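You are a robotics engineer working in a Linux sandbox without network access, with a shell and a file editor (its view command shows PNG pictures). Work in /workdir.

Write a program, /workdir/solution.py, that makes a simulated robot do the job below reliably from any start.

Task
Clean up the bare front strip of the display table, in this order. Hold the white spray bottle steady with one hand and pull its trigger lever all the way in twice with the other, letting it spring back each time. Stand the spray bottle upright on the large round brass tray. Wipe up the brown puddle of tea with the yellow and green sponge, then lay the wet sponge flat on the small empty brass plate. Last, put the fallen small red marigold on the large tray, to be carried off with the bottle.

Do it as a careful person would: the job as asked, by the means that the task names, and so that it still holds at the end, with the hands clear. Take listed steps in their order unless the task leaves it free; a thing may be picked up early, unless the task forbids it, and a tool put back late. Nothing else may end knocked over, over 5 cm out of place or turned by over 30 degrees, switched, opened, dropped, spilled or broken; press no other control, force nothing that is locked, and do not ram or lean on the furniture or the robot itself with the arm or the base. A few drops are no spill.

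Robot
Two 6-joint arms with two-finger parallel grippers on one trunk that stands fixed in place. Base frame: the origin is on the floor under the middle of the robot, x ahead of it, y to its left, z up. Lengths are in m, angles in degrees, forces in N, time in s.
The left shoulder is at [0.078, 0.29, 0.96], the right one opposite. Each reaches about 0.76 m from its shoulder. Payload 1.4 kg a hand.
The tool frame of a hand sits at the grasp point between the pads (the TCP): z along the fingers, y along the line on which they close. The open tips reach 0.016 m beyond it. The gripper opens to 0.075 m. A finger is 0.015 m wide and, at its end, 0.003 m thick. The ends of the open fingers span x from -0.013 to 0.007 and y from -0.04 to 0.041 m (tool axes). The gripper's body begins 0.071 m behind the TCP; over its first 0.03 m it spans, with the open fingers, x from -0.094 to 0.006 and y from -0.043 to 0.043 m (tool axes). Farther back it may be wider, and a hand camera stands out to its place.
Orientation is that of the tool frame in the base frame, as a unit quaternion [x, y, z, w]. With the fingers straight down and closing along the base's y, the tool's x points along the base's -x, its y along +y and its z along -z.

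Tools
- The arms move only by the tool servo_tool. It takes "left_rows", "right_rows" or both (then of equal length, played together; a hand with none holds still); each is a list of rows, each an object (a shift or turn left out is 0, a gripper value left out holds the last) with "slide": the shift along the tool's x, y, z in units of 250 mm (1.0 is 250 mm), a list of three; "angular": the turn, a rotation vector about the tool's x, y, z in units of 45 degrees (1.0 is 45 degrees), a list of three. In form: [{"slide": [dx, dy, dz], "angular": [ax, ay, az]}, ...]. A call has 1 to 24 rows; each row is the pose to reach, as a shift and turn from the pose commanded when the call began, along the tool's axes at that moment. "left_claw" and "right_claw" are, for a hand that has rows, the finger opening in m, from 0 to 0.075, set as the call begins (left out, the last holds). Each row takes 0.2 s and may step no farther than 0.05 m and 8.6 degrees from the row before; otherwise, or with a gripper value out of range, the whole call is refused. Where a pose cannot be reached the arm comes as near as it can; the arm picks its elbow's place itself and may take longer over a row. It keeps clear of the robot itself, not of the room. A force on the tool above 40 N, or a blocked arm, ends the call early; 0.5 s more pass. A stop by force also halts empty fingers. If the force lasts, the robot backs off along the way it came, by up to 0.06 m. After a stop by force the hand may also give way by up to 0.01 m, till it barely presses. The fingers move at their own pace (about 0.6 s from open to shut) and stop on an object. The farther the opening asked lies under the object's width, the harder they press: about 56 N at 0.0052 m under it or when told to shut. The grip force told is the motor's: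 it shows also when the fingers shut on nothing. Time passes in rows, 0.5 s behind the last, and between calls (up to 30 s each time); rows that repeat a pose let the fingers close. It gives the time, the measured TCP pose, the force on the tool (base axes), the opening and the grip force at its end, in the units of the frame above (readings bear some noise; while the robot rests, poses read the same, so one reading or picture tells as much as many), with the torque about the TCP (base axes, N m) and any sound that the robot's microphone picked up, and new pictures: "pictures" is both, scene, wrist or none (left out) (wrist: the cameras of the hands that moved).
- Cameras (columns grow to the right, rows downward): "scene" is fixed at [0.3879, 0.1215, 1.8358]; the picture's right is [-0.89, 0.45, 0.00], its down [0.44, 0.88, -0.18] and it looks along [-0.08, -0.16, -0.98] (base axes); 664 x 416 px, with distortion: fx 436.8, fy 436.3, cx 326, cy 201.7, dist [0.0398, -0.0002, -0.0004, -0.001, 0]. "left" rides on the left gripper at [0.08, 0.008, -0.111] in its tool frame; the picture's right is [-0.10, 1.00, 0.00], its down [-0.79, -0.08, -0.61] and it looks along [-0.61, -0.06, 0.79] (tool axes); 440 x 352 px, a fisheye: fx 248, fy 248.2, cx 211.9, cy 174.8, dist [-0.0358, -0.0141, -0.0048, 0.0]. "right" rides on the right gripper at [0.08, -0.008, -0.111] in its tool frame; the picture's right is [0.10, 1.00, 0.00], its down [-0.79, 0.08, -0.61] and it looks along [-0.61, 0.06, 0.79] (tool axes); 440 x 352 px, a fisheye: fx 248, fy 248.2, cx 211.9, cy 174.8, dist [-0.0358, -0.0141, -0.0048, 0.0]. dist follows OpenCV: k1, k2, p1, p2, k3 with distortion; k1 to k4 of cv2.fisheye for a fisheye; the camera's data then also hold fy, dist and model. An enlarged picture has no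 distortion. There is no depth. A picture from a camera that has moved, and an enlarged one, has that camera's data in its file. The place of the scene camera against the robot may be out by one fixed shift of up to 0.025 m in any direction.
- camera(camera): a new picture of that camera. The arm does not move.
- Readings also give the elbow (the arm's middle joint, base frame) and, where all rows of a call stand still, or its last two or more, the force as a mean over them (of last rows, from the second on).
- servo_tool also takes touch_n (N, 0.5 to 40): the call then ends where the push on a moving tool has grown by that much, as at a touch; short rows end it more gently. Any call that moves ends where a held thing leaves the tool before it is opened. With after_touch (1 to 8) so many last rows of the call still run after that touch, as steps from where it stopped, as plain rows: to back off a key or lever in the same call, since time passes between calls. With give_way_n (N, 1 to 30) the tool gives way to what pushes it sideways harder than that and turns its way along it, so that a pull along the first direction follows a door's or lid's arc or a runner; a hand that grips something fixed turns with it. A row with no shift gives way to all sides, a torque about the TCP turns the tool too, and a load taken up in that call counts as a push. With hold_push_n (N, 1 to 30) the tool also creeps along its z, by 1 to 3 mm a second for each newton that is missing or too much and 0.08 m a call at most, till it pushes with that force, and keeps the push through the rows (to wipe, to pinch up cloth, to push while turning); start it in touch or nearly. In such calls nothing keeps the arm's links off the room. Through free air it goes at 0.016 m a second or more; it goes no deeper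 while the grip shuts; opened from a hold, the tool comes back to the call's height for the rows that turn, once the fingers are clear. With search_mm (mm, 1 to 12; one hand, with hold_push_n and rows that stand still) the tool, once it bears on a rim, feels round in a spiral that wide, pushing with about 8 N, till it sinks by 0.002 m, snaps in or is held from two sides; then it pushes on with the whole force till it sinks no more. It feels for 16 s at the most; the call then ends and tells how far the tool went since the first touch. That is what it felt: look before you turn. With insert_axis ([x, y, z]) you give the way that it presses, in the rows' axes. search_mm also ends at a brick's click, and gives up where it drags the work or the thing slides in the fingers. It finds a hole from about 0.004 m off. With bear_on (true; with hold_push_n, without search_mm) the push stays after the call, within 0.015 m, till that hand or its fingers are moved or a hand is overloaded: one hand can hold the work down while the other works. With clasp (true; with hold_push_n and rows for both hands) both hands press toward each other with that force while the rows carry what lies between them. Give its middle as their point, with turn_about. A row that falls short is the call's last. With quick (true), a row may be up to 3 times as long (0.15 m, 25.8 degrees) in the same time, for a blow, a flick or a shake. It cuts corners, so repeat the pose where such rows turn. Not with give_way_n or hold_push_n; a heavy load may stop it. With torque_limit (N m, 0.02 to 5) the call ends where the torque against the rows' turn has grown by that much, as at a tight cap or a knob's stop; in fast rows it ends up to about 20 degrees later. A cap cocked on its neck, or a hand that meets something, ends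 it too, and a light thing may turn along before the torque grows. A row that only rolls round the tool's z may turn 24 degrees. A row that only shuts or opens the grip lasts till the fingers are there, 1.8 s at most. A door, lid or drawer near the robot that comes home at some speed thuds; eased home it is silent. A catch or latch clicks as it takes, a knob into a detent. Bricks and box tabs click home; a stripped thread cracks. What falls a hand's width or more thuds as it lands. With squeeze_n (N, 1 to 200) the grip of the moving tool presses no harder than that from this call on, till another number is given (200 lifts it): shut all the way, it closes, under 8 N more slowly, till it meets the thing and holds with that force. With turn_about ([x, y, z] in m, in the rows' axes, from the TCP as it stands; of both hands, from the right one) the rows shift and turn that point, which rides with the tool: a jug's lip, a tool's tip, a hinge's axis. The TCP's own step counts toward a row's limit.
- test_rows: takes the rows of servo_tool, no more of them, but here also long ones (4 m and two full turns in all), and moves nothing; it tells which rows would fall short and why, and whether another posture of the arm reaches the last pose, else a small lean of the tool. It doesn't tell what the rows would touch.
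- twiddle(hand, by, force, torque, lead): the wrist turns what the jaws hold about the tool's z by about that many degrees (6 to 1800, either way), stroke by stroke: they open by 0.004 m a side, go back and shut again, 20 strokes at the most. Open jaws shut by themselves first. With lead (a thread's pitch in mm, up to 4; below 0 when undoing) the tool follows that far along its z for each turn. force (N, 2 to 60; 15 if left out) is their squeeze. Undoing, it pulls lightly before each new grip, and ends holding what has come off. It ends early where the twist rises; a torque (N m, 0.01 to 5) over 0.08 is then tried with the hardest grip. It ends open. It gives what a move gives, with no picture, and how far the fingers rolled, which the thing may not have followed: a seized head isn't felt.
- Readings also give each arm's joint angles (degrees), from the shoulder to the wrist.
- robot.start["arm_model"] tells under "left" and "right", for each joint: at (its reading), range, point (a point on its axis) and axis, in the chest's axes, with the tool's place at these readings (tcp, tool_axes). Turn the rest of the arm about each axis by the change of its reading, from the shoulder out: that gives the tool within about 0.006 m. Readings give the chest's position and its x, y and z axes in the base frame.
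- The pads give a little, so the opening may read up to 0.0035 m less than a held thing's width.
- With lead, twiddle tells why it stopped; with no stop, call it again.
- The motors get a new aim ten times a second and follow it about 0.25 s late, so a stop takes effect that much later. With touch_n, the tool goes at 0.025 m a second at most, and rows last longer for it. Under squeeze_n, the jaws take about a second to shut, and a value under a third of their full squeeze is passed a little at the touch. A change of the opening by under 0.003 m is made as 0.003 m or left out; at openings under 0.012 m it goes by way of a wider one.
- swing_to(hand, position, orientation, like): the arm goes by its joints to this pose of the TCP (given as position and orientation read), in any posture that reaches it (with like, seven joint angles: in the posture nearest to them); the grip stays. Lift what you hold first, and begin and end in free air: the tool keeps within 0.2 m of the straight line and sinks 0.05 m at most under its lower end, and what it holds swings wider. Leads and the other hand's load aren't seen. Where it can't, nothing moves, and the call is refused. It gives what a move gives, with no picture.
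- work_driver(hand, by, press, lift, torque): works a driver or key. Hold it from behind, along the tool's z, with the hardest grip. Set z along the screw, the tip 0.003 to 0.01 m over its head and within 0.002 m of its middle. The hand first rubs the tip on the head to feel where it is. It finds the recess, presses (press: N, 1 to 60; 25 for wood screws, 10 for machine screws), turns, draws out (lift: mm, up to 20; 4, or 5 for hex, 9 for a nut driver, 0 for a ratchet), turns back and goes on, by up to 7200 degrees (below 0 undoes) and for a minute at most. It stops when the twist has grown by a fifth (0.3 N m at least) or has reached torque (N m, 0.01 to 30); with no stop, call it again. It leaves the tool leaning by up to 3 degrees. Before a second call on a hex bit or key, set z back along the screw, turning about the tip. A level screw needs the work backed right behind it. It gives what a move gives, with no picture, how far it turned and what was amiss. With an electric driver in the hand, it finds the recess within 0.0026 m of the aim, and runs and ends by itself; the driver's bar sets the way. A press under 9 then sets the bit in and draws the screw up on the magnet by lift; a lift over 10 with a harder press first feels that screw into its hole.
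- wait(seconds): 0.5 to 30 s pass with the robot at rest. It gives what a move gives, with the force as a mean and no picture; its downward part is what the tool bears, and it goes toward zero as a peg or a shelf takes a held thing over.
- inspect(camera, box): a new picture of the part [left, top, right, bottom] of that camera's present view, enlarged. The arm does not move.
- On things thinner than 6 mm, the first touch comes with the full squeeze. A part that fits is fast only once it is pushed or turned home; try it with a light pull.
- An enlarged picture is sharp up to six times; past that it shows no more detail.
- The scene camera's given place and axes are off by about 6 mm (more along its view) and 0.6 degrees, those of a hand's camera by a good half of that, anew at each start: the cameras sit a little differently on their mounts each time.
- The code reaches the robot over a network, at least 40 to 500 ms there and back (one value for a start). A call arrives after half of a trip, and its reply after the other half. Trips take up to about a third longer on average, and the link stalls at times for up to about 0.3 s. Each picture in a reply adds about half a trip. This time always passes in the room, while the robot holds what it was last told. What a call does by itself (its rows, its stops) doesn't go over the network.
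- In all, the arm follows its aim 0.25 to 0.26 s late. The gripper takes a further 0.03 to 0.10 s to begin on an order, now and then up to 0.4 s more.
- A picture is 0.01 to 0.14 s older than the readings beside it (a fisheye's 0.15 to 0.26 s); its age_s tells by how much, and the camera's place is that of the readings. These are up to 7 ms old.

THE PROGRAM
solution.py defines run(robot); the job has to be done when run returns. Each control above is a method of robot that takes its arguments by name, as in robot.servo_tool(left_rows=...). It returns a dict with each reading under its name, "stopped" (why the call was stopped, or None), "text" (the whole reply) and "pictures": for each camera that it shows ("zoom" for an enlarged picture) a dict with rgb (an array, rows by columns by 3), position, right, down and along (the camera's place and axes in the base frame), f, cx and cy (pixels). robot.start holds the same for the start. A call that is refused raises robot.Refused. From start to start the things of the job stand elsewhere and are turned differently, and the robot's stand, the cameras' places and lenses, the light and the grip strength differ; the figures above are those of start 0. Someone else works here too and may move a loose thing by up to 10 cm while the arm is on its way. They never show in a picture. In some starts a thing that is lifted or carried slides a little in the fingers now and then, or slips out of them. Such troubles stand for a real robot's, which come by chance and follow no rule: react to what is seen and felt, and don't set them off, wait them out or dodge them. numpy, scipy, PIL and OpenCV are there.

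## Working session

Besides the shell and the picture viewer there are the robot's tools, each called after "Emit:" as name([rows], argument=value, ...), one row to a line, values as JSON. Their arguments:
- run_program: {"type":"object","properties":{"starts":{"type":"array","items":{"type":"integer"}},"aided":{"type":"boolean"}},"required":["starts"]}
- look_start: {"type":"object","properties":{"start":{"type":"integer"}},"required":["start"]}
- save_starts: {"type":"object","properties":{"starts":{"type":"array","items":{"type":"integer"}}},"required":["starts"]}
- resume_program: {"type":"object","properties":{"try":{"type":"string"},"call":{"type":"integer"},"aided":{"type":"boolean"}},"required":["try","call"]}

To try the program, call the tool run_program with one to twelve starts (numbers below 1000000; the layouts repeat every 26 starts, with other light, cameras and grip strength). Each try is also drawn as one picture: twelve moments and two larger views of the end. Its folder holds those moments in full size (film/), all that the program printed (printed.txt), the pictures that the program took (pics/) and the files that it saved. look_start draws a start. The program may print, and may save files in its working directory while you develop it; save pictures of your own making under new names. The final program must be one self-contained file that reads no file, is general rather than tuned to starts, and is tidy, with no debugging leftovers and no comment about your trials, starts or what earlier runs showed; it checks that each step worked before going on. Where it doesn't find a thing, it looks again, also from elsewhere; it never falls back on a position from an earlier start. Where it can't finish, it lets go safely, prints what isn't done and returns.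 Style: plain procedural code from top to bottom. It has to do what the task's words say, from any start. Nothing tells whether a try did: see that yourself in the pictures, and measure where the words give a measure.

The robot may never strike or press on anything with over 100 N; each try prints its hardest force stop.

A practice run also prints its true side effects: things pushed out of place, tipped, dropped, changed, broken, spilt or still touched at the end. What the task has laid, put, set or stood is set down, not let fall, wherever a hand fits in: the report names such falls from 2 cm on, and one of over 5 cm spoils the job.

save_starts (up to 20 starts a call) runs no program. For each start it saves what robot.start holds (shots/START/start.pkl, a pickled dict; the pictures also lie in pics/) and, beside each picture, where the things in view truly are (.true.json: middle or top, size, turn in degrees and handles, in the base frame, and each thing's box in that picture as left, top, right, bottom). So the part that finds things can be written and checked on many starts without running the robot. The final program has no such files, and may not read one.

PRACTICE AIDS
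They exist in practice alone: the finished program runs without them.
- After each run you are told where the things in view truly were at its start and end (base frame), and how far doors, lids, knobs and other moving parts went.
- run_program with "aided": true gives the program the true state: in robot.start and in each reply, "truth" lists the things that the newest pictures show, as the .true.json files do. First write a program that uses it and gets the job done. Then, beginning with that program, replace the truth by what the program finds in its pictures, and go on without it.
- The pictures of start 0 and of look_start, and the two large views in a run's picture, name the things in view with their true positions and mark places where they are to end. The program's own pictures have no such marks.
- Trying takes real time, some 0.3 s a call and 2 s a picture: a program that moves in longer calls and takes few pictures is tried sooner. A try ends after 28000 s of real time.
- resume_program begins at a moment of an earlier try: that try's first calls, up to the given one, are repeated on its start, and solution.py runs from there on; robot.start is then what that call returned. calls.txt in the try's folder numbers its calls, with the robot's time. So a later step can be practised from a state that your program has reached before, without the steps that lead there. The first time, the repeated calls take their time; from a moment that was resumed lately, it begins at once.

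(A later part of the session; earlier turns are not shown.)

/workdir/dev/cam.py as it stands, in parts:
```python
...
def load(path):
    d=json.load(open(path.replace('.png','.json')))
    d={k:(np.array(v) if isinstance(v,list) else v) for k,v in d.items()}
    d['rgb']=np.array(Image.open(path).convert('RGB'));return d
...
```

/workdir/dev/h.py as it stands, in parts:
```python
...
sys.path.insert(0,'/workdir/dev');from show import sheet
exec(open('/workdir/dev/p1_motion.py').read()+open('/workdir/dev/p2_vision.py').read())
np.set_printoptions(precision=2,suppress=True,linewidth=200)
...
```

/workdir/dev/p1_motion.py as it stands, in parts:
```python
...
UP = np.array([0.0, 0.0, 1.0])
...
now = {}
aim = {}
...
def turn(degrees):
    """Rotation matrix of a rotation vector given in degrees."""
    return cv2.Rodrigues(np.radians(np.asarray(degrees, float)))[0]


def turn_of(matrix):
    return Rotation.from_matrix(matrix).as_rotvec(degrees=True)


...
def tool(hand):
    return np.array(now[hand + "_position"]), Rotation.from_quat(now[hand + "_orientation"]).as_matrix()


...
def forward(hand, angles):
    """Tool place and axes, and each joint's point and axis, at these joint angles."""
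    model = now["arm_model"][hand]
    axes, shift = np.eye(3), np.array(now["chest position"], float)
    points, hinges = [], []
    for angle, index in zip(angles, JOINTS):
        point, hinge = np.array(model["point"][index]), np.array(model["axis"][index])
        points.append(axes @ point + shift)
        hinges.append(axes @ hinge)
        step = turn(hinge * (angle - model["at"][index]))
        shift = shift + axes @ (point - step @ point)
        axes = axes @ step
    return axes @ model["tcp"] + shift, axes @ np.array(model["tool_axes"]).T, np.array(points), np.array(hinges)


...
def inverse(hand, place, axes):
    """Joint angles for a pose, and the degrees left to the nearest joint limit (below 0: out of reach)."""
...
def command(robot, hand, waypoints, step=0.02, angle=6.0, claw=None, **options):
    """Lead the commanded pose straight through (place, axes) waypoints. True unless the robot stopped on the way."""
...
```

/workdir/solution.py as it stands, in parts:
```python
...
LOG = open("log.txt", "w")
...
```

```bash
cd /workdir && sed -n '18,75p' runs/009_start1/log.txt | cut -c1-190; echo; tail -14 runs/009_start0/log.txt | cut -c1-190
```

```text
16 settle<take_bottle l n1 at [ 0.5242 -0.0497  1.0181] err [0.9 0.3 1.9] sag [1 2 5] az -57.7 p 25.0 r -0.1 F [-5.2, 2.7, -0.4] gap 0.0749 0.0
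17 settle<take_bottle l n1 at [ 0.524  -0.0501  1.0182] err [ 0.7 -0.1  2. ] sag [2 2 7] az -57.7 p 24.9 r -0.1 F [0.2, -0.7, 2.9] gap 0.0749 0.2
18 settle<take_bottle l n1 at [ 0.5227 -0.0499  1.0143] err [-0.6  0.1 -1.9] sag [1 2 5] az -57.6 p 25.1 r -0.2 F [3.4, -2.1, 2.2] gap 0.0749 0.0
19 grip<take_bottle l n6 at [ 0.5233 -0.0495  1.014 ] err [ 0.6  0.4 -0.3] sag [2 3 5] az -57.7 p 25.1 r 0.4 F [-0.3, 1.6, 0.6] gap 0.0238 53.9
20 look<bottle_near camera left T:spray [0.517, -0.032, 0.885] y122.0 t1 trig -0.0
   # bottle_near left {place=[ 0.5176 -0.0394  0.976 ] yaw=-57.52 pulled=0 match=(0.9501 0.7853) rot=[-1.2 -0.9 -0.1]}
22 settle<carry_bottle l n1 at [ 0.5232 -0.048   1.0146] err [  0.1   1.5 -11.4] sag [ 1  4 -6] az -57.6 p 26.0 r 0.2 F [-7.8, 5.2, -4.7] gap 0.0238 54.2
23 settle<carry_bottle l n1 at [ 0.5215 -0.0473  1.015 ] err [ -1.7   2.4 -11. ] sag [  0   6 -17] az -57.7 p 26.8 r -0.2 F [-9.7, 5.8, -6.7] gap 0.0238 53.9
24 settle<carry_bottle l n1 at [ 0.5222 -0.0467  1.0158] err [ -1.3   3.2 -10.1] sag [ -1   9 -28] az -57.4 p 26.8 r -0.4 F [0.2, -0.9, -3.5] gap 0.0238 54.0
25 settle<carry_bottle l n1 at [ 0.5227 -0.0463  1.0159] err [-1.   3.8 -9.9] sag [ -2  12 -38] az -57.1 p 26.8 r -0.7 F [-7.7, 5.1, -7.0] gap 0.0238 54.1
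26 settle<carry_bottle l n1 at [ 0.5204 -0.0486  1.017 ] err [-3.6  1.7 -8.6] sag [ -5  13 -47] az -57.4 p 26.5 r -1.4 F [2.7, -0.2, -5.6] gap 0.0238 54.2
27 settle<carry_bottle l n1 at [ 0.5199 -0.0491  1.0171] err [-4.3  1.1 -8.5] sag [ -8  14 -56] az -57.9 p 26.6 r -1.2 F [0.4, -0.3, -7.4] gap 0.0238 53.4
28 settle<carry_bottle l n4 at [ 0.5199 -0.0571  1.0176] err [-5.8 -8.  -7.7] sag [-13   5 -64] az -47.3 p 26.2 r 0.8 F [-1.0, 1.8, -6.7] gap 0.0238 54.4
29 settle<carry_bottle l n1 at [ 0.5236 -0.0505  1.0188] err [-2.4 -1.2 -7.2] sag [-14   3 -71] az -44.9 p 26.1 r 0.4 F [8.5, -5.6, -5.4] gap 0.0238 54.0
30 settle<carry_bottle l n1 at [ 0.5276 -0.0445  1.019 ] err [ 1.8  4.7 -6.9] sag [-11   7 -78] az -44.3 p 26.0 r -0.0 F [7.2, -4.6, -5.8] gap 0.0238 53.9
31 settle<carry_bottle l n1 at [ 0.5255 -0.0452  1.0198] err [-0.3  4.  -6.1] sag [-10  10 -84] az -44.5 p 25.9 r -0.0 F [11.1, -6.9, -6.1] gap 0.0238 54.1
32 look<carry_bottle camera scene T:spray [0.513, -0.03, 0.886] y136.0 t1 trig -0.0
33 carry_bottle<do_bottle l n13 at [ 0.5251 -0.0467  1.0142] err [ 28.6 -20.7  85.1] sag [1 2 6] az -44.7 p 24.8 r 0.1 F [-1.5, 1.9, 2.4] gap 0.0238 54.4
34 look<carry_bottle camera scene T:spray [0.516, -0.032, 0.885] y136.0 t1 trig -0.0
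35 fold_to<reach r n23 at [ 0.4501 -0.1372  0.9577] err [2.7 0.2 4.3] sag [1 0 2] az 45.2 p -0.4 r -0.3 F [0.0, 1.3, 3.9] gap 0.0749 0.2
36 look<bottle_near camera right T:spray [0.516, -0.032, 0.885] y135.0 t1 trig -0.0
   # bottle_near right {place=[ 0.513  -0.0215  0.9877] yaw=-44.37 pulled=0.009359 match=(0.8959 0.6379) rot=[ 5.3 -5.1  0.8]}
38 settle<pull_trigger r n5 at [ 0.4743 -0.0814  0.9684] err [-3.8 -1.7  1.4] sag [-2 -2  3] az 45.6 p -0.1 r 0.1 F [-5.3, -3.2, 2.0] gap 0.0749 0.1
39 settle<pull_trigger r n1 at [ 0.4784 -0.0795  0.9657] err [ 0.4  0.1 -1.1] sag [-2 -2  2] az 45.5 p -0.0 r 0.3 F [-3.6, -2.2, -0.5] gap 0.0749 0.2
40 look<bottle_near camera right T:spray [0.516, -0.032, 0.885] y135.0 t1 trig -0.0
   # bottle_near right {place=[ 0.5112 -0.021   0.9877] yaw=-46.87 pulled=0.005911 match=(0.9162 0.6371) rot=[ 4.2 -3.2  1. ]}
42 settle<pull_trigger r n2 at [ 0.4937 -0.0619  0.9645] err [ 0.4 -0.1 -2.5] sag [-2 -2  0] az 45.1 p 0.4 r -0.0 F [-3.7, -1.1, 2.0] gap 0.0749 0.0
43 settle<pull_trigger r n1 at [ 0.4943 -0.0612  0.9662] err [ 1.   0.6 -0.5] sag [-1 -1  0] az 45.3 p 0.3 r 0.0 F [-4.2, -1.2, 1.0] gap 0.0749 0.0
44 look<bottle_near camera right T:spray [0.516, -0.032, 0.885] y135.0 t1 trig -0.0
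   # bottle_near right {place=[ 0.5117 -0.0227  0.9874] yaw=-48.13 pulled=0.002331 match=(0.9023 0.5656) rot=[ 3.8 -2.4  1.2]}
46 settle<pull_trigger r n3 at [ 0.516  -0.0422  0.9638] err [-2.2 -3.3 -2.6] sag [-3 -5 -3] az 45.5 p 0.5 r 0.1 F [-4.4, -2.8, 2.3] gap 0.0749 0.1
47 settle<pull_trigger r n1 at [ 0.5178 -0.0398  0.9644] err [-0.3 -1.  -2. ] sag [-3 -5 -5] az 45.6 p 0.5 r 0.0 F [-6.6, -4.8, 0.5] gap 0.0749 0.0
48 settle<pull_trigger r n1 at [ 0.5186 -0.0393  0.9642] err [ 0.4 -0.5 -2.2] sag [-3 -6 -7] az 45.3 p 0.3 r 0.0 F [-4.9, -4.4, 0.6] gap 0.0749 0.0
49 settle<pull_trigger r n1 at [ 0.5186 -0.0392  0.9645] err [ 0.4 -0.4 -1.9] sag [-2 -6 -9] az 45.2 p 0.2 r -0.0 F [-4.8, -4.9, -0.4] gap 0.0749 0.1
50 look<pull_trigger camera right T:spray [0.518, -0.029, 0.885] y136.0 t1 trig -0.0
   # left [ 0.5265 -0.0453  1.0146]
52 grip<pull_trigger r n8 at [ 0.5151 -0.0341  0.9638] err [-3.5  5.1 -0.7] sag [ -6  -1 -10] az 45.9 p 0.4 r 1.1 F [-3.7, -4.1, -0.9] gap 0.0525 53.6 | heard: click
53 look<pull_trigger camera right T:spray [0.519, -0.029, 0.885] y136.0 t0 trig 20.0
55 grip<pull_trigger r n5 at [ 0.5211 -0.041   0.9646] err [ 6.  -6.9  0.8] sag [ 0 -8 -9] az 44.5 p 0.4 r 0.5 F [-1.9, -3.6, -0.9] gap 0.0749 0.0
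56 look<pull_trigger camera right T:spray [0.519, -0.029, 0.885] y136.0 t0 trig -0.0
   # left [ 0.5274 -0.0448  1.0143]
58 grip<pull_trigger r n8 at [ 0.5158 -0.0335  0.9643] err [-5.3  7.5 -0.3] sag [ -5  -1 -10] az 46.0 p 0.5 r 1.0 F [-2.4, -1.7, 1.1] gap 0.0525 53.8 | heard: click
59 look<pull_trigger camera right T:spray [0.52, -0.029, 0.885] y136.0 t0 trig 20.0
61 grip<pull_trigger r n5 at [ 0.5214 -0.0406  0.9645] err [ 5.6 -7.1  0.2] sag [ 1 -8 -9] az 44.2 p 0.3 r 0.5 F [-2.4, -3.3, 0.1] gap 0.0749 0.1
62 pull_trigger<do_bottle r n5 at [ 0.4528 -0.1028  0.9698] err [2.8 7.8 2.5] sag [ 2  1 -4] az 45.2 p -0.8 r -0.2 F [3.9, 1.9, -1.7] gap 0.0749 0.1
63 fold_to<park r n22 at [ 0.1508 -0.4916  1.0711] err [-0.9 -3.2  0.6] sag [ 2 -1  1] az -64.9 p 59.7 r -0.2 F [0.7, 2.0, -2.7] gap 0.0749 0.1
64 settle<carry_bottle l n3 at [ 0.5145 -0.0424  1.016 ] err [ -9.6   6.  -38. ] sag [ -7   9 -32] az -44.8 p 30.9 r -0.6 F [-9.5, 6.8, -7.6] gap 0.0238 53.2
65 settle<carry_bottle l n3 at [ 0.5196 -0.0457  1.0222] err [ -7.6   5.1 -30.6] sag [-12  12 -64] az -44.9 p 30.7 r -1.4 F [2.6, -2.3, -6.9] gap 0.0238 54.2
66 settle<carry_bottle l n3 at [ 0.5201 -0.0458  1.0151] err [ -9.3   6.2 -37.2] sag [ -17   15 -102] az -44.7 p 31.2 r -1.0 F [-1.7, 1.7, -0.7] gap 0.0238 54.6 STOP stopped in row 3 (left h
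67 grip<let_go l n5 at [ 0.5261 -0.0499  1.0245] err [ 6.  -4.1  9.4] sag [ 6 -4  9] az -44.7 p 28.6 r -0.5 F [1.8, -2.1, 0.0] gap 0.0749 0.1 | stops so far: 1
68 let_go<do_bottle l n6 at [0.4632 0.013  1.0841] err [ 1.4 -0.6  5.9] sag [ 5 -3 11] az -44.7 p 27.5 r -0.8 F [-2.3, 0.5, -1.6] gap 0.0749 0.1 | stops so far: 1
69 fold_to<park l n22 at [0.1533 0.4897 1.0529] err [-1.5  3.6  6.3] sag [  5  -1 -17] az 64.6 p 60.0 r -3.2 F [0.8, -2.3, -1.1] gap 0.0749 0.1 | stops so far: 1
70 look<survey camera scene T:spong [0.38, -0.042, 0.766] yNone tNone
   # survey {sponge={place=[ 0.3857 -0.0468  0.782 ] yaw=159.9 match=0.8534 rot=[ 0. -0.  0.]} marigold={place=[0.5192 0.0854 0.762 ] yaw=-3.847e-06 match=0.7977 rot=[-0. -0. -0.]} tray={pla
71 look<do_sponge camera scene T:spong [0.38, -0.042, 0.766] yNone tNone
73 fold_to<reach r n24 at [ 0.3823 -0.0441  0.906 ] err [-0.2  1.1  7.4] sag [ 1 -1  5] az -19.6 p 69.6 r 0.3 F [0.8, 0.8, 2.8] gap 0.0749 0.1 | stops so far: 1
74 fold_to<reach r n2 at [ 0.3813 -0.0448  0.8643] err [ 0.7  1.  -1.4] sag [2 0 3] az -19.6 p 69.7 r 0.0 F [0.0, 1.6, 1.5] gap 0.0749 0.1 | stops so far: 1
75 look<take_from_table camera right T:spong [0.38, -0.042, 0.766] yNone tNone

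14 settle<take_bottle l n6 at [ 0.494  -0.173   1.0221] err [ 0.7 -0.   4.4] sag [0 2 6] az -90.8 p 14.4 r 0.5 F [-9.2, 6.8, -1.6] gap 0.075 0.1
15 settle<take_bottle l n1 at [ 0.4936 -0.1731  1.0194] err [-0.1 -0.1  1.7] sag [0 2 8] az -91.0 p 14.9 r -0.1 F [-3.8, 2.8, 0.2] gap 0.075 0.1
16 grip<take_bottle l n6 at [ 0.4934 -0.1735  1.0184] err [-0.2 -0.4 -1. ] sag [0 1 7] az -91.2 p 15.1 r -0.3 F [-1.9, 1.1, -0.1] gap 0.0239 56.0
17 look<bottle_near camera left T:spray [0.5, -0.168, 0.885] y-92.0 t0 trig -0.0
   # bottle_near left {place=[ 0.4899 -0.1785  0.9804] yaw=83.93 pulled=0.01226 match=(0.8025 0.5689) rot=[ 2.1 -0.8  0.5]}
19 settle<carry_bottle l n1 at [ 0.4945 -0.1735  1.0196] err [  1.2  -0.1 -10.8] sag [ 1  1 -4] az -91.2 p 15.5 r -0.5 F [5.4, -3.7, -0.4] gap 0.0239 56.5
20 settle<carry_bottle l n1 at [ 0.493  -0.1746  1.0206] err [-0.4 -1.1 -9.8] sag [  0   0 -14] az -90.5 p 16.3 r -0.9 F [11.1, -5.7, 1.5] gap 0.0239 55.6
21 settle<carry_bottle l n1 at [ 0.4946 -0.1721  1.0204] err [  1.    1.6 -10. ] sag [  2   2 -24] az -90.1 p 16.0 r -1.0 F [0.5, -0.2, -2.0] gap 0.0238 55.4
22 settle<carry_bottle l n1 at [ 0.4935 -0.1719  1.021 ] err [-0.3  2.  -9.4] sag [  2   3 -33] az -90.5 p 16.1 r -0.9 F [-6.9, 4.5, -7.9] gap 0.0238 56.4
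23 settle<carry_bottle l n1 at [ 0.4941 -0.1733  1.0223] err [ 0.2  0.8 -8. ] sag [  2   3 -41] az -90.4 p 16.0 r -1.0 F [11.8, -7.3, 0.1] gap 0.0238 56.1
24 settle<carry_bottle l n1 at [ 0.4947 -0.1722  1.0222] err [ 0.7  2.  -8.2] sag [  4   5 -49] az -90.3 p 16.0 r -1.1 F [3.7, -2.5, -4.5] gap 0.0238 56.2
25 settle<carry_bottle l n12 at [ 0.4741 -0.182   1.0266] err [-14.8  -5.1  -3.9] sag [-10  -1 -53] az -49.6 p 17.7 r 3.1 F [5.3, -5.7, -2.3] gap 0.0238 56.0
26 settle<carry_bottle l n2 at [ 0.4845 -0.1735  1.0256] err [-4.1  3.  -3.6] sag [-14   1 -58] az -44.4 p 17.1 r 1.5 F [-4.9, 3.8, -5.4] gap 0.0238 56.0
27 settle<carry_bottle l n1 at [ 0.488  -0.1715  1.0233] err [-0.6  5.  -6.3] sag [-14   5 -65] az -44.2 p 16.6 r 0.5 F [-0.6, -0.2, 0.0] gap 0.0238 56.5 STOP stopped in row 1 (left hand): t
```

View /workdir/runs/009_start1/film.png

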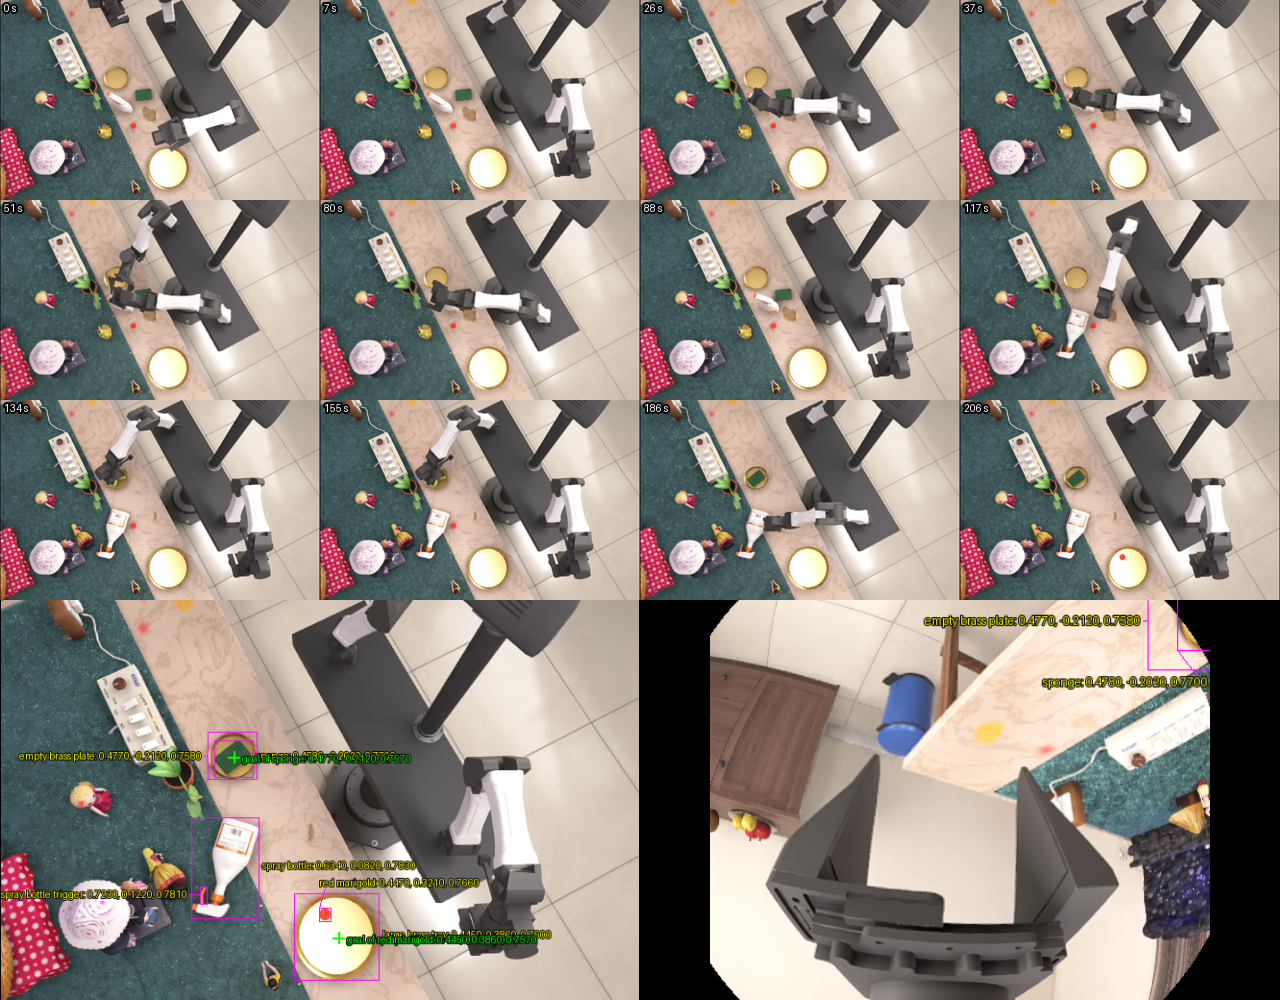

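```bash
cd /workdir && grep -h STOP runs/009_start*/log.txt | sed 's/.*STOP/STOP/'; sed -n '76,200p' runs/009_start1/log.txt | cut -c1-185 | sed 's/ | stops so.*//; s/ | st.*//'; python3 - <<'E'
import pickle
for d in pickle.load(open('/workdir/runs/009_start1/data.pkl','rb')):
    if d['tag'].split()[0] in ('20','32','34'):
        n=d['now'];print(d['tag'],n['left_joint angles'],n['left_contact_force'],n['left_moment'])
E
```

```text
STOP stopped in row 1 (left hand): the arm was blocked; the commanded pose is now the measured one | stops so far: 1
STOP stopped in row 3 (left hand): the arm was blocked; the commanded pose is now the measured one | stops so far: 1
   # near {place=[ 0.3768 -0.0294  0.7918] yaw=159 match=0.9779 rot=[ 4.   0.9 -0. ]}
76 settle<take_from_table r n4 at [ 0.3798 -0.0304  0.8324] err [ 2.9 -1.   4.7] sag [ 5 -1  8] az -20.9 p 69.6 r 0.8 F [-1.7, -1.6, 2.0] gap 0.0749 0.1
77 settle<take_from_table r n1 at [ 0.3763 -0.0305  0.8259] err [-0.6 -1.2 -1.8] sag [ 5 -3  6] az -21.2 p 70.3 r -0.1 F [-2.1, -2.0, 2.2] gap 0.0749 0.1
78 settle<take_from_table r n1 at [ 0.375  -0.0305  0.8262] err [-1.8 -1.1 -1.6] sag [ 3 -4  5] az -21.2 p 70.1 r -0.5 F [1.0, -1.3, 1.7] gap 0.0749 0.1
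79 settle<take_from_table r n1 at [ 0.3759 -0.0309  0.8265] err [-0.9 -1.5 -1.3] sag [ 2 -5  3] az -21.3 p 70.1 r -0.5 F [1.1, 1.8, 0.8] gap 0.0749 0.0
80 look<take_from_table camera right T:spong [0.38, -0.042, 0.766] yNone tNone
   # near {place=[ 0.3742 -0.0272  0.7904] yaw=159.2 match=0.9584 rot=[4.1 1.1 0. ]}
81 settle<take_from_table r n5 at [ 0.3764 -0.0266  0.7859] err [ 2.2  0.8 -0.5] sag [ 4 -5  3] az -21.0 p 69.8 r -0.0 F [-2.3, -1.3, 1.8] gap 0.0749 0.1
82 settle<take_from_table r n1 at [ 0.3748 -0.0271  0.7848] err [ 0.7  0.1 -1.6] sag [ 5 -5  1] az -20.9 p 69.9 r -0.2 F [0.9, 0.5, 0.1] gap 0.0749 0.0
83 look<take_from_table camera right T:spong [0.38, -0.042, 0.766] yNone tNone
84 grip<take_from_table r n10 at [ 0.3713 -0.03    0.7833] err [-3.5 -2.9 -1.5] sag [ 1 -7  0] az -20.4 p 70.2 r -0.9 F [-0.1, 1.6, 0.9] gap 0.0259 15.6
85 look<take_from_table camera right T:spong [0.378, -0.045, 0.767] yNone tNone
86 settle<do_sponge r n3 at [ 0.3702 -0.0304  0.8047] err [-1.2 -1.  -8.6] sag [ 0 -8 -9] az -20.9 p 70.2 r -0.2 F [2.9, 2.7, -3.2] gap 0.0245 15.3
87 settle<do_sponge r n1 at [ 0.3719 -0.0306  0.8127] err [ 0.5 -0.8 -0.6] sag [ 1 -8 -9] az -21.1 p 70.1 r -0.0 F [-2.4, -2.6, -1.5] gap 0.0241 16.2
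88 settle<do_sponge r n12 at [0.4041 0.0447 0.8185] err [ 3.7  3.9 12.1] sag [ 5 -5  1] az 46.2 p 70.0 r 0.9 F [-0.8, -1.2, 0.0] gap 0.0234 16.4
89 settle<do_sponge r n1 at [0.3975 0.0409 0.8042] err [-2.8 -0.  -4.1] sag [ 2 -5 -3] az 47.2 p 70.5 r 0.3 F [-3.4, -5.1, -0.8] gap 0.0234 16.4
90 do_sponge<run r n3 at [0.4037 0.0425 0.7882] err [ 1.8  6.6 18.3] sag [ 3  2 15] az 46.8 p 68.8 r -0.1 F [-2.3, -0.9, 4.8] gap 0.0234 16.9
91 do_sponge<run r n6 at [0.371  0.0769 0.7883] err [ 18.4 -13.5   0.3] sag [ 22 -12  15] az 45.4 p 67.7 r -3.3 F [1.7, -2.5, 4.3] gap 0.0234 17.0
92 do_sponge<run r n5 at [0.3941 0.1126 0.7884] err [-18.9  -7.1  -2. ] sag [  3 -20  15] az 46.0 p 71.6 r -2.8 F [-7.6, -10.4, 6.4] gap 0.0234 17.1
93 do_sponge<run r n6 at [0.428  0.0918 0.7874] err [-16.4  27.8  -4.4] sag [-14   7  14] az 48.0 p 70.2 r 2.4 F [-10.8, -7.8, 4.7] gap 0.0234 17.0
94 look<do_sponge camera right T:spong [0.433, 0.085, 0.768] yNone tNone
95 settle<do_sponge r n3 at [0.4396 0.0806 0.7969] err [ 10.6 -10.5 -20.5] sag [-2 -4 -6] az 45.9 p 70.5 r -2.5 F [-3.7, -3.9, -2.2] gap 0.0234 16.2
96 settle<do_sponge r n2 at [0.4328 0.088  0.8123] err [ 4.7 -4.  -5.1] sag [  3  -8 -11] az 45.8 p 70.4 r -0.3 F [8.3, 7.3, -1.1] gap 0.0234 16.3
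97 settle<do_sponge r n1 at [0.4272 0.0904 0.816 ] err [-0.9 -1.5 -1.4] sag [  2  -9 -13] az 46.6 p 70.2 r -0.1 F [-4.6, -5.8, -1.2] gap 0.0234 16.3
98 settle<do_sponge r n12 at [ 0.4674 -0.1894  0.825 ] err [-3.4  8.1 -0.4] sag [-2 -1 -6] az 11.5 p 69.3 r -0.0 F [0.1, 0.2, -1.2] gap 0.0234 16.6
99 settle<do_sponge r n1 at [ 0.4723 -0.1991  0.8252] err [ 1.  -1.5  6.8] sag [-1 -3  1] az 10.6 p 69.0 r 0.1 F [-3.9, -1.0, -0.4] gap 0.0234 15.9
100 settle<do_sponge r n1 at [ 0.4723 -0.1973  0.8184] err [0.9 0.3 0.1] sag [ 0 -2  1] az 11.2 p 70.0 r -0.1 F [-4.8, -0.8, 0.2] gap 0.0234 16.3
101 look<do_sponge camera scene T:spong [0.476, -0.203, 0.801] yNone tNone
103 look<do_sponge camera right T:spong [0.476, -0.203, 0.801] yNone tNone
104 settle<do_sponge r n17 at [0.4017 0.0355 0.8072] err [ 1.3 -5.4  1.2] sag [ 1 -8  0] az 45.9 p 70.1 r 0.1 F [-1.3, -2.0, 1.2] gap 0.0234 16.8
105 do_sponge<run r n4 at [0.4044 0.0391 0.7853] err [ 2.4  6.1 22.3] sag [ 4 -2 22] az 46.4 p 69.0 r -0.4 F [-2.4, -1.7, 8.6] gap 0.0238 18.0
106 do_sponge<run r n6 at [0.3814 0.0706 0.785 ] err [ 27.7 -16.8   0.2] sag [ 32 -18  22] az 44.2 p 66.9 r -5.7 F [1.8, -6.2, 7.6] gap 0.0238 17.6
107 do_sponge<run r n5 at [0.3995 0.0996 0.785 ] err [-24.7 -12.9  -2.5] sag [  9 -33  22] az 45.3 p 72.6 r -4.8 F [-6.2, -12.4, 8.5] gap 0.0238 18.3
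108 do_sponge<run r n6 at [0.4188 0.0854 0.7827] err [-30.3  34.9  -8.1] sag [-23   1  19] az 47.7 p 72.8 r 2.4 F [-3.4, 0.7, 8.4] gap 0.0238 18.8
109 look<do_sponge camera right T:spong [0.423, 0.076, 0.767] yNone tNone
110 settle<do_sponge r n3 at [0.429  0.0841 0.7883] err [  8.2  -1.6 -24.3] sag [-13   0  -5] az 46.7 p 69.1 r -0.4 F [3.2, 6.1, 2.7] gap 0.0234 17.2
111 settle<do_sponge r n2 at [0.4278 0.078  0.7995] err [  7.8  -7.3 -13.7] sag [ -4  -8 -18] az 46.0 p 70.0 r -2.0 F [3.8, 3.6, -3.3] gap 0.0234 15.9
112 settle<do_sponge r n2 at [0.4227 0.0845 0.8175] err [ 3.6 -1.2  4.8] sag [  0  -9 -13] az 46.0 p 69.4 r -0.7 F [6.1, 5.2, -2.6] gap 0.0234 16.1
113 settle<do_sponge r n1 at [0.4189 0.0863 0.8182] err [0.1 1.  5.5] sag [ 0 -8 -8] az 46.5 p 69.7 r 0.3 F [-6.6, -7.2, -0.8] gap 0.0234 16.6
114 settle<do_sponge r n12 at [ 0.4711 -0.1932  0.8213] err [ 1.1  4.6 -2.2] sag [ 0 -4 -5] az 11.4 p 69.8 r -0.3 F [0.3, 0.7, -1.5] gap 0.0234 16.5
115 settle<do_sponge r n1 at [ 0.4722 -0.1972  0.8201] err [0.9 0.4 1.7] sag [ 1 -3 -3] az 11.3 p 69.6 r 0.1 F [-2.6, 0.2, -0.5] gap 0.0234 16.3
116 look<do_sponge camera scene T:spong [0.475, -0.201, 0.802] yNone tNone
118 look<do_sponge camera right T:spong [0.476, -0.201, 0.802] yNone tNone
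119 do_sponge<run r n5 at [ 0.4765 -0.1984  0.791 ] err [3.5 2.4 8.8] sag [ 4 -1  6] az 11.1 p 68.3 r 0.1 F [-0.9, 1.8, 1.8] gap 0.0234 16.1
120 grip<let_go r n5 at [ 0.4759 -0.199   0.7897] err [-0.6 -0.6 -1.3] sag [ 4 -2  4] az 11.1 p 68.5 r 0.1 F [-2.3, 0.8, 1.8] gap 0.0749 0.0
121 let_go<do_sponge r n6 at [ 0.4354 -0.2072  0.8807] err [ -3.3  -1.7 -11.6] sag [-1 -3 -8] az 11.3 p 69.9 r 0.1 F [-1.4, -1.6, -1.9] gap 0.0749 0.1
122 look<do_sponge camera right T:spong [0.478, -0.202, 0.77] yNone tNone
123 fold_to<park r n17 at [ 0.154  -0.4926  1.071 ] err [ 2.6 -0.7  1.4] sag [ 5 -2  1] az -64.6 p 59.5 r -0.5 F [2.9, -1.3, 3.8] gap 0.0749 0.2
124 look<survey camera scene T:red m [0.513, 0.09, 0.762] y-176.0 t0
   # survey {sponge={place=[ 0.4838 -0.2091  0.782 ] yaw=12.75 match=0.8218 rot=[0. 0. 0.]} marigold={place=[0.5192 0.0854 0.762 ] yaw=-5.795e-06 match=0.808 rot=[-0. -0. -0.]} tray={pl
125 fold_to<reach l n24 at [0.5225 0.0785 0.8577] err [ 2.9 -2.8  8.2] sag [ 15 -12  20] az -25.5 p 46.0 r -0.8 F [0.3, 0.5, 3.5] gap 0.0749 0.1
126 fold_to<reach l n1 at [0.5217 0.0786 0.8567] err [-0.8  0.1 -0.4] sag [ 14 -12  19] az -25.5 p 46.1 r -0.8 F [0.5, 1.2, 1.4] gap 0.0749 0.0
127 look<take_from_table camera left T:red m [0.513, 0.09, 0.762] y-176.0 t0
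   # near {place=[0.5149 0.0836 0.7705] yaw=-6.543e-06 match=0.9396 rot=[-0.  0. -0.]}
128 settle<take_from_table l n4 at [0.5161 0.0837 0.8146] err [-1.   1.7 -3.4] sag [ 15 -12  15] az -24.9 p 50.4 r 0.0 F [-4.4, 3.0, 1.1] gap 0.0749 0.0
129 settle<take_from_table l n1 at [0.5166 0.0842 0.8155] err [ 1.9  0.5 -2.9] sag [ 17 -12  13] az -24.7 p 50.3 r -0.0 F [2.1, -0.9, 0.5] gap 0.0749 0.1
130 settle<take_from_table l n1 at [0.5141 0.0844 0.8127] err [-0.7  0.7 -5.7] sag [ 16 -11   7] az -25.0 p 50.5 r -0.1 F [4.0, -1.1, -0.8] gap 0.0749 0.0
131 settle<take_from_table l n1 at [0.5151 0.0841 0.8184] err [ 0.4  0.3 -0.1] sag [ 16 -10   7] az -25.2 p 49.9 r 0.1 F [3.1, -0.2, -0.7] gap 0.0749 0.1
132 look<take_from_table camera left T:red m [0.513, 0.09, 0.762] y-176.0 t0
   # near {place=[0.515  0.0829 0.7705] yaw=-9.893e-06 match=0.9225 rot=[-0. -0.  0.]}
133 settle<take_from_table l n4 at [0.5192 0.0814 0.7895] err [ 2.7 -0.1 10.9] sag [ 21 -12  18] az -25.1 p 48.9 r 0.1 F [-0.6, 0.9, 1.4] gap 0.0749 0.0
134 settle<take_from_table l n2 at [0.5153 0.0827 0.7777] err [-0.3  0.3 -0.5] sag [ 21 -12  17] az -25.3 p 50.1 r 0.1 F [-4.8, 2.7, 2.6] gap 0.0749 0.0
135 look<take_from_table camera left T:red m [0.513, 0.09, 0.762] y-176.0 t0
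136 grip<take_from_table l n10 at [0.5152 0.0827 0.7767] err [-0.1  0.  -1. ] sag [ 21 -12  16] az -25.3 p 50.1 r 0.1 F [-0.1, -0.1, 1.0] gap 0.0245 4.7
137 look<take_from_table camera left T:red m [0.513, 0.09, 0.762] y-178.0 t0
138 settle<do_marigold l n3 at [0.508  0.0852 0.7984] err [ -5.2   1.1 -13.2] sag [14 -9  2] az -25.1 p 51.3 r -0.0 F [4.0, -0.5, -2.9] gap 0.0245 4.6
139 settle<do_marigold l n2 at [0.5141 0.083  0.8107] err [-0.6 -0.1 -1.3] sag [13 -9  1] az -24.9 p 50.4 r -0.1 F [0.0, 0.5, -1.9] gap 0.0245 4.9
140 do_marigold<run l n17 at [0.4143 0.2608 0.8101] err [ 3.4 -5.6  6.8] sag [ 17 -14   0] az 71.5 p 53.8 r -2.3 F [-2.2, 0.6, -0.3] gap 0.0245 4.1
141 settle<do_marigold l n5 at [0.4325 0.3318 0.8134] err [-0.1 -0.5  4.1] sag [ 18 -15   2] az 72.3 p 49.7 r -0.6 F [-5.0, -0.7, 1.2] gap 0.0245 4.3
142 look<do_marigold camera left T:red m [0.432, 0.328, 0.803] y-81.0 t2
143 do_marigold<run l n5 at [0.4469 0.3226 0.7813] err [-4.1  6.5 -1.6] sag [ 15 -10   2] az 71.8 p 50.8 r -2.4 F [-4.1, 1.2, 2.4] gap 0.0245 4.4
144 grip<let_go l n5 at [0.4476 0.3219 0.7814] err [ 0.7 -0.7  0.1] sag [ 16 -11   2] az 71.7 p 50.7 r -2.7 F [-2.9, 0.8, 1.5] gap 0.0553 0.0
145 let_go<do_marigold l n6 at [0.4199 0.2653 0.8621] err [-0.4 -0.4 -7.3] sag [12 -8 -5] az 71.7 p 51.6 r -2.2 F [-0.2, -0.1, -2.4] gap 0.0553 0.1
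146 look<do_marigold camera left T:red m [0.447, 0.321, 0.766] y-81.0 t0
147 fold_to<park l n24 at [0.1577 0.4893 1.0522] err [ 1.6 -1.4  2.9] sag [  9  -1 -18] az 64.4 p 60.0 r -3.2 F [0.5, -0.7, -1.1] gap 0.0553 0.1
148 look<survey camera scene T:red m [0.447, 0.321, 0.766] y-81.0 t0
   # survey {sponge={place=[ 0.484  -0.2089  0.782 ] yaw=12.54 match=0.8243 rot=[ 0.  0. -0.]} marigold={place=[0.453  0.3178 0.762 ] yaw=-7.123e-07 match=0.6097 rot=[0. 0. 0.]} tray={p
20 camera left bottle_near [31.3, 28.0, 0.0, 83.6, 6.1, 66.4, -12.3] [-0.3, 1.6, 0.6] [0.15, -0.01, -0.04]
32 camera scene carry_bottle [34.3, 25.6, 0.0, 85.7, 4.9, 80.9, -4.5] [11.1, -6.9, -6.1] [-0.06, -0.02, -0.04]
34 camera scene carry_bottle [34.4, 25.5, 0.0, 88.0, 1.6, 80.7, -4.5] [-1.5, 1.9, 2.4] [0.29, 0.18, 0.05]
```

```bash
cd /workdir && cat > dev/e3.py <<'E'

import pickle
np.set_printoptions(precision=1, suppress=True, linewidth=220)
def rep(tag,h='left'):
    p,R=tool(h);q=inverse(h,*aim[h])[0];qm=inverse(h,p,R)[0]
    print(tag,'pos',p*1000,'sag',(p-aim[h][0])*1000,'rot',turn_of(aim[h][1].T@R),'pitch %.1f'%-np.degrees(np.arcsin(R[2,2])),'dq',qm-q,'F',now.get(h+'_mean force'),now[h+'_moment'],now['stopped'])
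def run(robot):
    now.update(pickle.load(open('/workdir/shots/1/start.pkl','rb')) if 0 else ARM)
    now.update(robot.start);h='left'
    p,R=tool(h);aim[h]=(p-np.array([2,3,5])/1000,R)
    p0,R0=aim[h]
    for k in range(1,9):
        command(robot,h,[(p0+0.02*k*UP,R0)]*3,0.01);rep(f'up{k}')
        if now['stopped']:break
    r=robot.camera(camera='scene');print([t for t in r['truth'] if t['name']=='spray bottle'])
    print(robot.wait(seconds=5)['text'][:900])
    command(robot,h,[(p0,R0)]*3,0.01);rep('down')
    for k in range(1,9):
        command(robot,h,[(p0+0.02*k*UP,R0@turn([0,-3.0*k,0]))]*3,0.01);rep(f'ff{k}')
        if now['stopped']:break
    r=robot.camera(camera='scene');print([t for t in r['truth'] if t['name']=='spray bottle'])
E
python3 - <<'E'
import pickle
d=pickle.load(open('/workdir/shots/1/start.pkl','rb'))
open('/workdir/solution.py','w').write(open('/workdir/dev/p1_motion.py').read()+'\nARM='+repr({'arm_model':d['arm_model']})+open('/workdir/dev/e3.py').read())
print(d['arm_model']['left'])
E
```

```text
{'at': [11.09, 6.72, 0.0, 89.18, 83.88, 90.31, 11.08], 'range': [[-148.0, 173.0], [-88.0, 118.0], [0.0, 0.0], [2.0, 175.0], [-88.0, 88.0], [2.0, 178.0], [-118.0, 118.0]], 'point': [[0.06, 0.3, -0.0409], [0.0796, 0.2961, 0.0], [0.0796, 0.2961, 0.0], [0.1099, 0.2902, 0.2622], [0.3551, 0.2421, 0.2967], [0.3942, 0.2345, 0.2229], [0.3556, 0.2423, 0.1874]], 'axis': [[0.0, 0.0, -1.0], [0.1923, 0.9813, 0.0], [0.0, 0.0, 0.0], [0.1923, 0.9813, 0.0], [0.1923, 0.9813, 0.0], [0.9813, -0.1923, 0.004], [-0.005, -0.0046, 1.0]], 'slides': [False, False, False, False, False, False, False], 'tcp': [0.3122, 0.2429, 0.0562], 'tool_axes': [[-1.0, 0.0, -0.005], [0.0, 1.0, 0.0046], [0.005, 0.0046, -1.0]]}
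```

Emit:
resume_program(try="runs/009_start1", call=19, aided=true)

```text
start 1: the program ran to its end; ended at 59 s after 17 calls; force stops 0; side effects: mister is still touched; sponge was laid on the spill, not wiped over it; picture: runs/010_start1/film.png
truly, at the start (base frame, m): spray bottle middle [0.516, -0.032, 0.885], turned 122.0 degrees; spray bottle trigger middle [0.536, -0.063, 0.975], turned to -0.0 degrees (shut 0.0, open 20.0); large brass tray middle [0.445, 0.386, 0.76], turned -81.0 degrees; sponge middle [0.38, -0.042, 0.766]; empty brass plate middle [0.477, -0.212, 0.758], turned 128.0 degrees; red marigold middle [0.513, 0.09, 0.762], turned -176.0 degrees; clay dancer figurine middle [0.641, 0.387, 0.823], turned 2.0 degrees; carousel switch middle [0.674, -0.429, 0.802], turned to -0.0 degrees (shut 0.0, open 24.0); umbrella switch middle [0.674, -0.382, 0.802], turned to -0.0 degrees (shut 0.0, open 24.0); lights switch middle [0.675, -0.476, 0.802], turned to 24.0 degrees (shut 0.0, open 24.0); swing switch middle [0.674, -0.335, 0.802], turned to -0.0 degrees (shut 0.0, open 24.0); yellow sari doll middle [0.666, 0.051, 0.841], turned 90.0 degrees
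truly, at the end (base frame, m): spray bottle middle [0.495, -0.032, 0.886], turned 125.0 degrees; large brass tray middle [0.445, 0.386, 0.76], turned -81.0 degrees; sponge middle [0.38, -0.042, 0.766]; empty brass plate middle [0.477, -0.212, 0.758], turned 128.0 degrees; red marigold middle [0.513, 0.09, 0.762], turned -176.0 degrees; yellow sari doll middle [0.666, 0.051, 0.841], turned 90.0 degrees; small potted plant middle [0.647, -0.164, 0.825], turned -90.0 degrees; rose-frocked doll rider middle [0.856, 0.028, 0.868], turned to -0.0 degrees (shut -70.0, open 70.0); swing switch middle [0.674, -0.335, 0.802], turned to -0.0 degrees (shut 0.0, open 24.0); blue-frocked doll rider middle [0.856, 0.109, 0.868], turned to -0.0 degrees (shut -70.0, open 70.0); umbrella ride canopy middle [0.912, 0.069, 1.041], turned to -0.0 degrees (shut 0.0, open 360.0); blonde doll's right arm middle [0.871, -0.216, 0.851], turned to 61.5 degrees (shut 0.0, open 130.0); umbrella switch middle [0.674, -0.382, 0.802], turned to -0.0 degrees (shut 0.0, open 24.0); blonde doll's left arm middle [0.851, -0.269, 0.841], turned to 6.0 degrees (shut 0.0, open 130.0); blonde doll middle [0.866, -0.253, 0.842], turned -126.0 degrees
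truly, parts that move: spray bottle trigger turns from 0 (shut) to 20 (open) degrees: -0 at the start, -0 to -0 on the way, -0 at the end; carousel switch turns from 0 (shut) to 24 (open) degrees: -0 at the start, -0 to -0 on the way, -0 at the end; umbrella switch turns from 0 (shut) to 24 (open) degrees: -0 at the start, -0 to -0 on the way, -0 at the end; lights switch turns from 0 (shut) to 24 (open) degrees: 24 at the start, 24 to 24 on the way, 24 at the end; swing switch turns from 0 (shut) to 24 (open) degrees: -0 at the start, -0 to -0 on the way, -0 at the end; rose-frocked doll rider turns from -70 (shut) to 70 (open) degrees: -0 at the start, -0 to -0 on the way, -0 at the end; blue-frocked doll rider turns from -70 (shut) to 70 (open) degrees: -0 at the start, -0 to -0 on the way, -0 at the end; umbrella ride canopy turns from 0 (shut) to 360 (open) degrees: -0 at the start, -0 to -0 on the way, -0 at the end
5 1098.6] sag [ -2.1   8.2 -50.3] rot [ 0.8  8.7 -3.3] pitch 33.9 dq [-0.3  3.7 -0.8  6.6  0.8 -0.5] F [-8.03, 5.15, -12.98] [-0.28, -0.39, -0.03] None
up8 pos [ 520.7  -45.7 1117.1] sag [ -0.7   7.  -51.8] rot [ 0.9  8.8 -3.3] pitch 33.9 dq [-0.3  4.7 -2.6  7.5  0.7 -0.5] F [-4.38, 3.22, -9.76] [-0.31, -0.38, -0.05] None
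[{'name': 'spray bottle', 'centre': [0.496, -0.017, 0.989], 'size': [0.111, 0.058, 0.27], 'yaw': 123.0, 'tilt': 10, 'foot_top_z': [0.845, 1.132]}]
time_s: 45.3
left_position: [0.5206, -0.046, 1.1175]
left_orientation: [0.41, 0.781, -0.244, 0.403]
left_contact_force: [-1.9, 2.1, -8.9]
left_mean force: [-2.65, 2.23, -9.16]
left_moment: [-0.25, -0.38, -0.09]
left_finger_gap: 0.0238
left_grip_force: 53.9
left_joint angles: [31.4, 46.6, 0.0, 20.9, 59.6, 67.5, -12.5]
left_elbow: [0.241, 0.19, 1.142]
right_position: [0.1498, -0.4918, 1.0697]
right_orientation: [0.516, 0.816, -0.14, 0.219]
right_contact_force: [1.4, -0.7, 2.3]
right_mean force: [0.52, -1.04, 1.59]
right_moment: [0.02, 0.02, 0.0]
right_finger_gap: 0.0749
right_grip_force: 0.1
right_joint angles: [-64.8, -27.2, 0.0, 106.4, 70.6, 90.1, -0.2]
right_elbow: [0.017, -0.2091, 1.195]
chest position: [0.0003, 0.0, 0.96]
chest axes: [[1.0, 0.0, -0.0001], [0.0, 1.0, 0.0], [0.0001, 0.0, 1.0]]
down pos [ 521.1  -52.  1014.4] sag [-0.3  0.7  5.5] rot [ 0.3  0.4 -0.9] pitch 25.6 dq [-0.2  0.  -1.7  2.2 -0.4  0.6] F [4.3, -2.61, 3.81] [0.34, 0.26, 0.06] None
ff1 pos [ 519.6  -50.  1015.1] sag [ -1.8   2.7 -13.8] rot [ 0.2  2.8 -0.8] pitch 25.0 dq [-0.   1.  -0.7  2.8  0.3 -0.4] F [5.25, -3.2, 1.2] [0.32, -0.02, -0.01] None
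ff2 pos [ 521.4  -47.2 1016.9] sag [  0.    5.5 -32. ] rot [-0.1  5.4 -1.3] pitch 24.6 dq [-0.1  2.4 -0.8  4.2  1.  -1.2] F [7.33, -4.46, -1.56] [0.12, -0.17, 0.01] None
ff3 pos [ 521.1  -44.6 1018. ] sag [ -0.3   8.1 -50.9] rot [-0.5  8.  -2.2] pitch 24.2 dq [-0.1  3.4 -0.1  5.4  1.7 -1.5] F [9.56, -5.72, -3.83] [0.17, -0.27, -0.02] None
ff4 pos [ 517.6  -43.7 1018.9] sag [ -3.8   9.  -70. ] rot [-0.5 11.  -4.2] pitch 24.2 dq [ 0.   4.1  0.6  7.2  2.  -0.9] F [7.21, -4.67, -6.58] [-0.05, -0.28, 0.08] None
ff5 pos [ 513.3  -41.2 1014.6] sag [0. 0. 0.] rot [0. 0. 0.] pitch 25.3 dq [0. 0. 0. 0. 0. 0.] F [6.51, -4.07, -8.15] [0.31, 0.05, -0.04] stopped in row 5 (left hand): the arm was blocked; the commanded pose is now the measured one
[{'name': 'spray bottle', 'centre': [0.495, -0.032, 0.886], 'size': [0.111, 0.058, 0.27], 'yaw': 125.0, 'tilt': 6, 'foot_top_z': [0.749, 1.024]}]
```

```bash
cd /workdir && head -9 runs/010_start1/printed.txt; cat runs/010_start1/calls.txt | tail -20 | tr '\n' ';'
```

```text
up1 pos [ 522.5  -48.  1015. ] sag [  1.1   4.7 -13.9] rot [ 0.2  1.9 -0.5] pitch 27.1 dq [-0.5  1.   0.2  1.  -0.3 -0.6] F [-4.95, 3.39, -5.75] [-0.29, -0.4, -0.06] None
up2 pos [ 516.8  -44.3 1015.9] sag [ -4.6   8.4 -33. ] rot [ 0.7  5.3 -1.9] pitch 30.4 dq [-0.4  1.7  0.8  3.3  0.1 -0.6] F [-6.11, 3.9, -8.18] [-0.33, -0.43, -0.04] None
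up3 pos [ 511.1  -40.3 1016. ] sag [-10.3  12.4 -52.9] rot [ 1.3  8.9 -3.5] pitch 34.1 dq [-0.4  2.7  1.3  5.9  0.3 -0.5] F [-6.91, 4.48, -11.47] [-0.28, -0.38, -0.08] None
up4 pos [ 514.7  -41.7 1037.1] sag [ -6.7  11.  -51.8] rot [ 1.1  8.7 -3.3] pitch 33.8 dq [-0.4  3.   0.7  5.9  0.4 -0.6] F [-7.11, 3.92, -10.97] [-0.22, -0.4, -0.04] None
up5 pos [ 515.6  -42.2 1057.2] sag [ -5.8  10.5 -51.7] rot [ 1.   8.8 -3.3] pitch 33.9 dq [-0.4  3.   0.6  6.   0.5 -0.6] F [-7.97, 5.37, -12.53] [-0.29, -0.39, 0.0] None
up6 pos [ 518.1  -42.9 1079. ] sag [ -3.3   9.8 -49.9] rot [ 0.9  8.5 -3.3] pitch 33.7 dq [-0.5  3.2  0.   6.1  0.5 -0.6] F [-7.99, 4.9, -12.47] [-0.29, -0.44, -0.02] None
up7 pos [ 519.3  -44.5 1098.6] sag [ -2.1   8.2 -50.3] rot [ 0.8  8.7 -3.3] pitch 33.9 dq [-0.3  3.7 -0.8  6.6  0.8 -0.5] F [-8.03, 5.15, -12.98] [-0.28, -0.39, -0.03] None
up8 pos [ 520.7  -45.7 1117.1] sag [ -0.7   7.  -51.8] rot [ 0.9  8.8 -3.3] pitch 33.9 dq [-0.3  4.7 -2.6  7.5  0.7 -0.5] F [-4.38, 3.22, -9.76] [-0.31, -0.38, -0.05] None
[{'name': 'spray bottle', 'centre': [0.496, -0.017, 0.989], 'size': [0.111, 0.058, 0.27], 'yaw': 123.0, 'tilt': 10, 'foot_top_z': [0.845, 1.132]}]
17 22.6 s servo_tool;18 23.4 s servo_tool;19 26.3 s servo_tool;20 27.9 s servo_tool;21 29.6 s servo_tool;22 31.2 s servo_tool;23 33.0 s servo_tool;24 34.6 s servo_tool;25 36.3 s servo_tool;26 38.0 s servo_tool;27 39.4 s servo_tool;28 39.6 s camera;29 45.3 s wait;30 49.5 s servo_tool;31 51.3 s servo_tool;32 53.0 s servo_tool;33 54.6 s servo_tool;34 56.3 s servo_tool;35 58.5 s servo_tool;36 58.6 s camera;
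```

```bash
cd /workdir && python3 - <<'E'
import pickle
s=open('dev/e3.py').read()
s=s[:s.index("    for k in range(1,9):")]+'''    command(robot,h,[(p0+0.10*UP,R0)]*3,0.01);rep('up')
    for k in range(1,9):
        command(robot,h,[(p0+(0.10+0.003*k)*UP,R0@turn([0,-2.0*k,0]))]*5,0.01);rep(f'ff{k}')
        if now['stopped']:break
    r=robot.camera(camera='scene');print([t for t in r['truth'] if t['name']=='spray bottle'])
    if now['stopped']:return
    p1,R1=aim[h]
    for d,a in (((-.08,0,0),0),((-.08,.15,0),20),((-.08,.3,0),30),((0,.3,0),60),((0,.3,-.02),60),((-.1,.3,-.02),60)):
        command(robot,h,[(p1+d,turn(UP*a)@R1)]*4,0.015,4);rep(f'go{d}')
        if now['stopped']:break
    r=robot.camera(camera='scene');print([t for t in r['truth'] if t['name']=='spray bottle'])
'''
s=s.replace("print(tag,'pos'","print(file=LOG,*[tag,'pos'").replace("now['stopped'])\ndef","now['stopped']],flush=True)\nLOG=open('log.txt','w')\ndef")
open('dev/e4.py','w').write(s)
d=pickle.load(open('/workdir/shots/1/start.pkl','rb'))
open('/workdir/solution.py','w').write(open('/workdir/dev/p1_motion.py').read()+'\nARM='+repr({'arm_model':d['arm_model']})+s)
E
```

```text
(no output)
```

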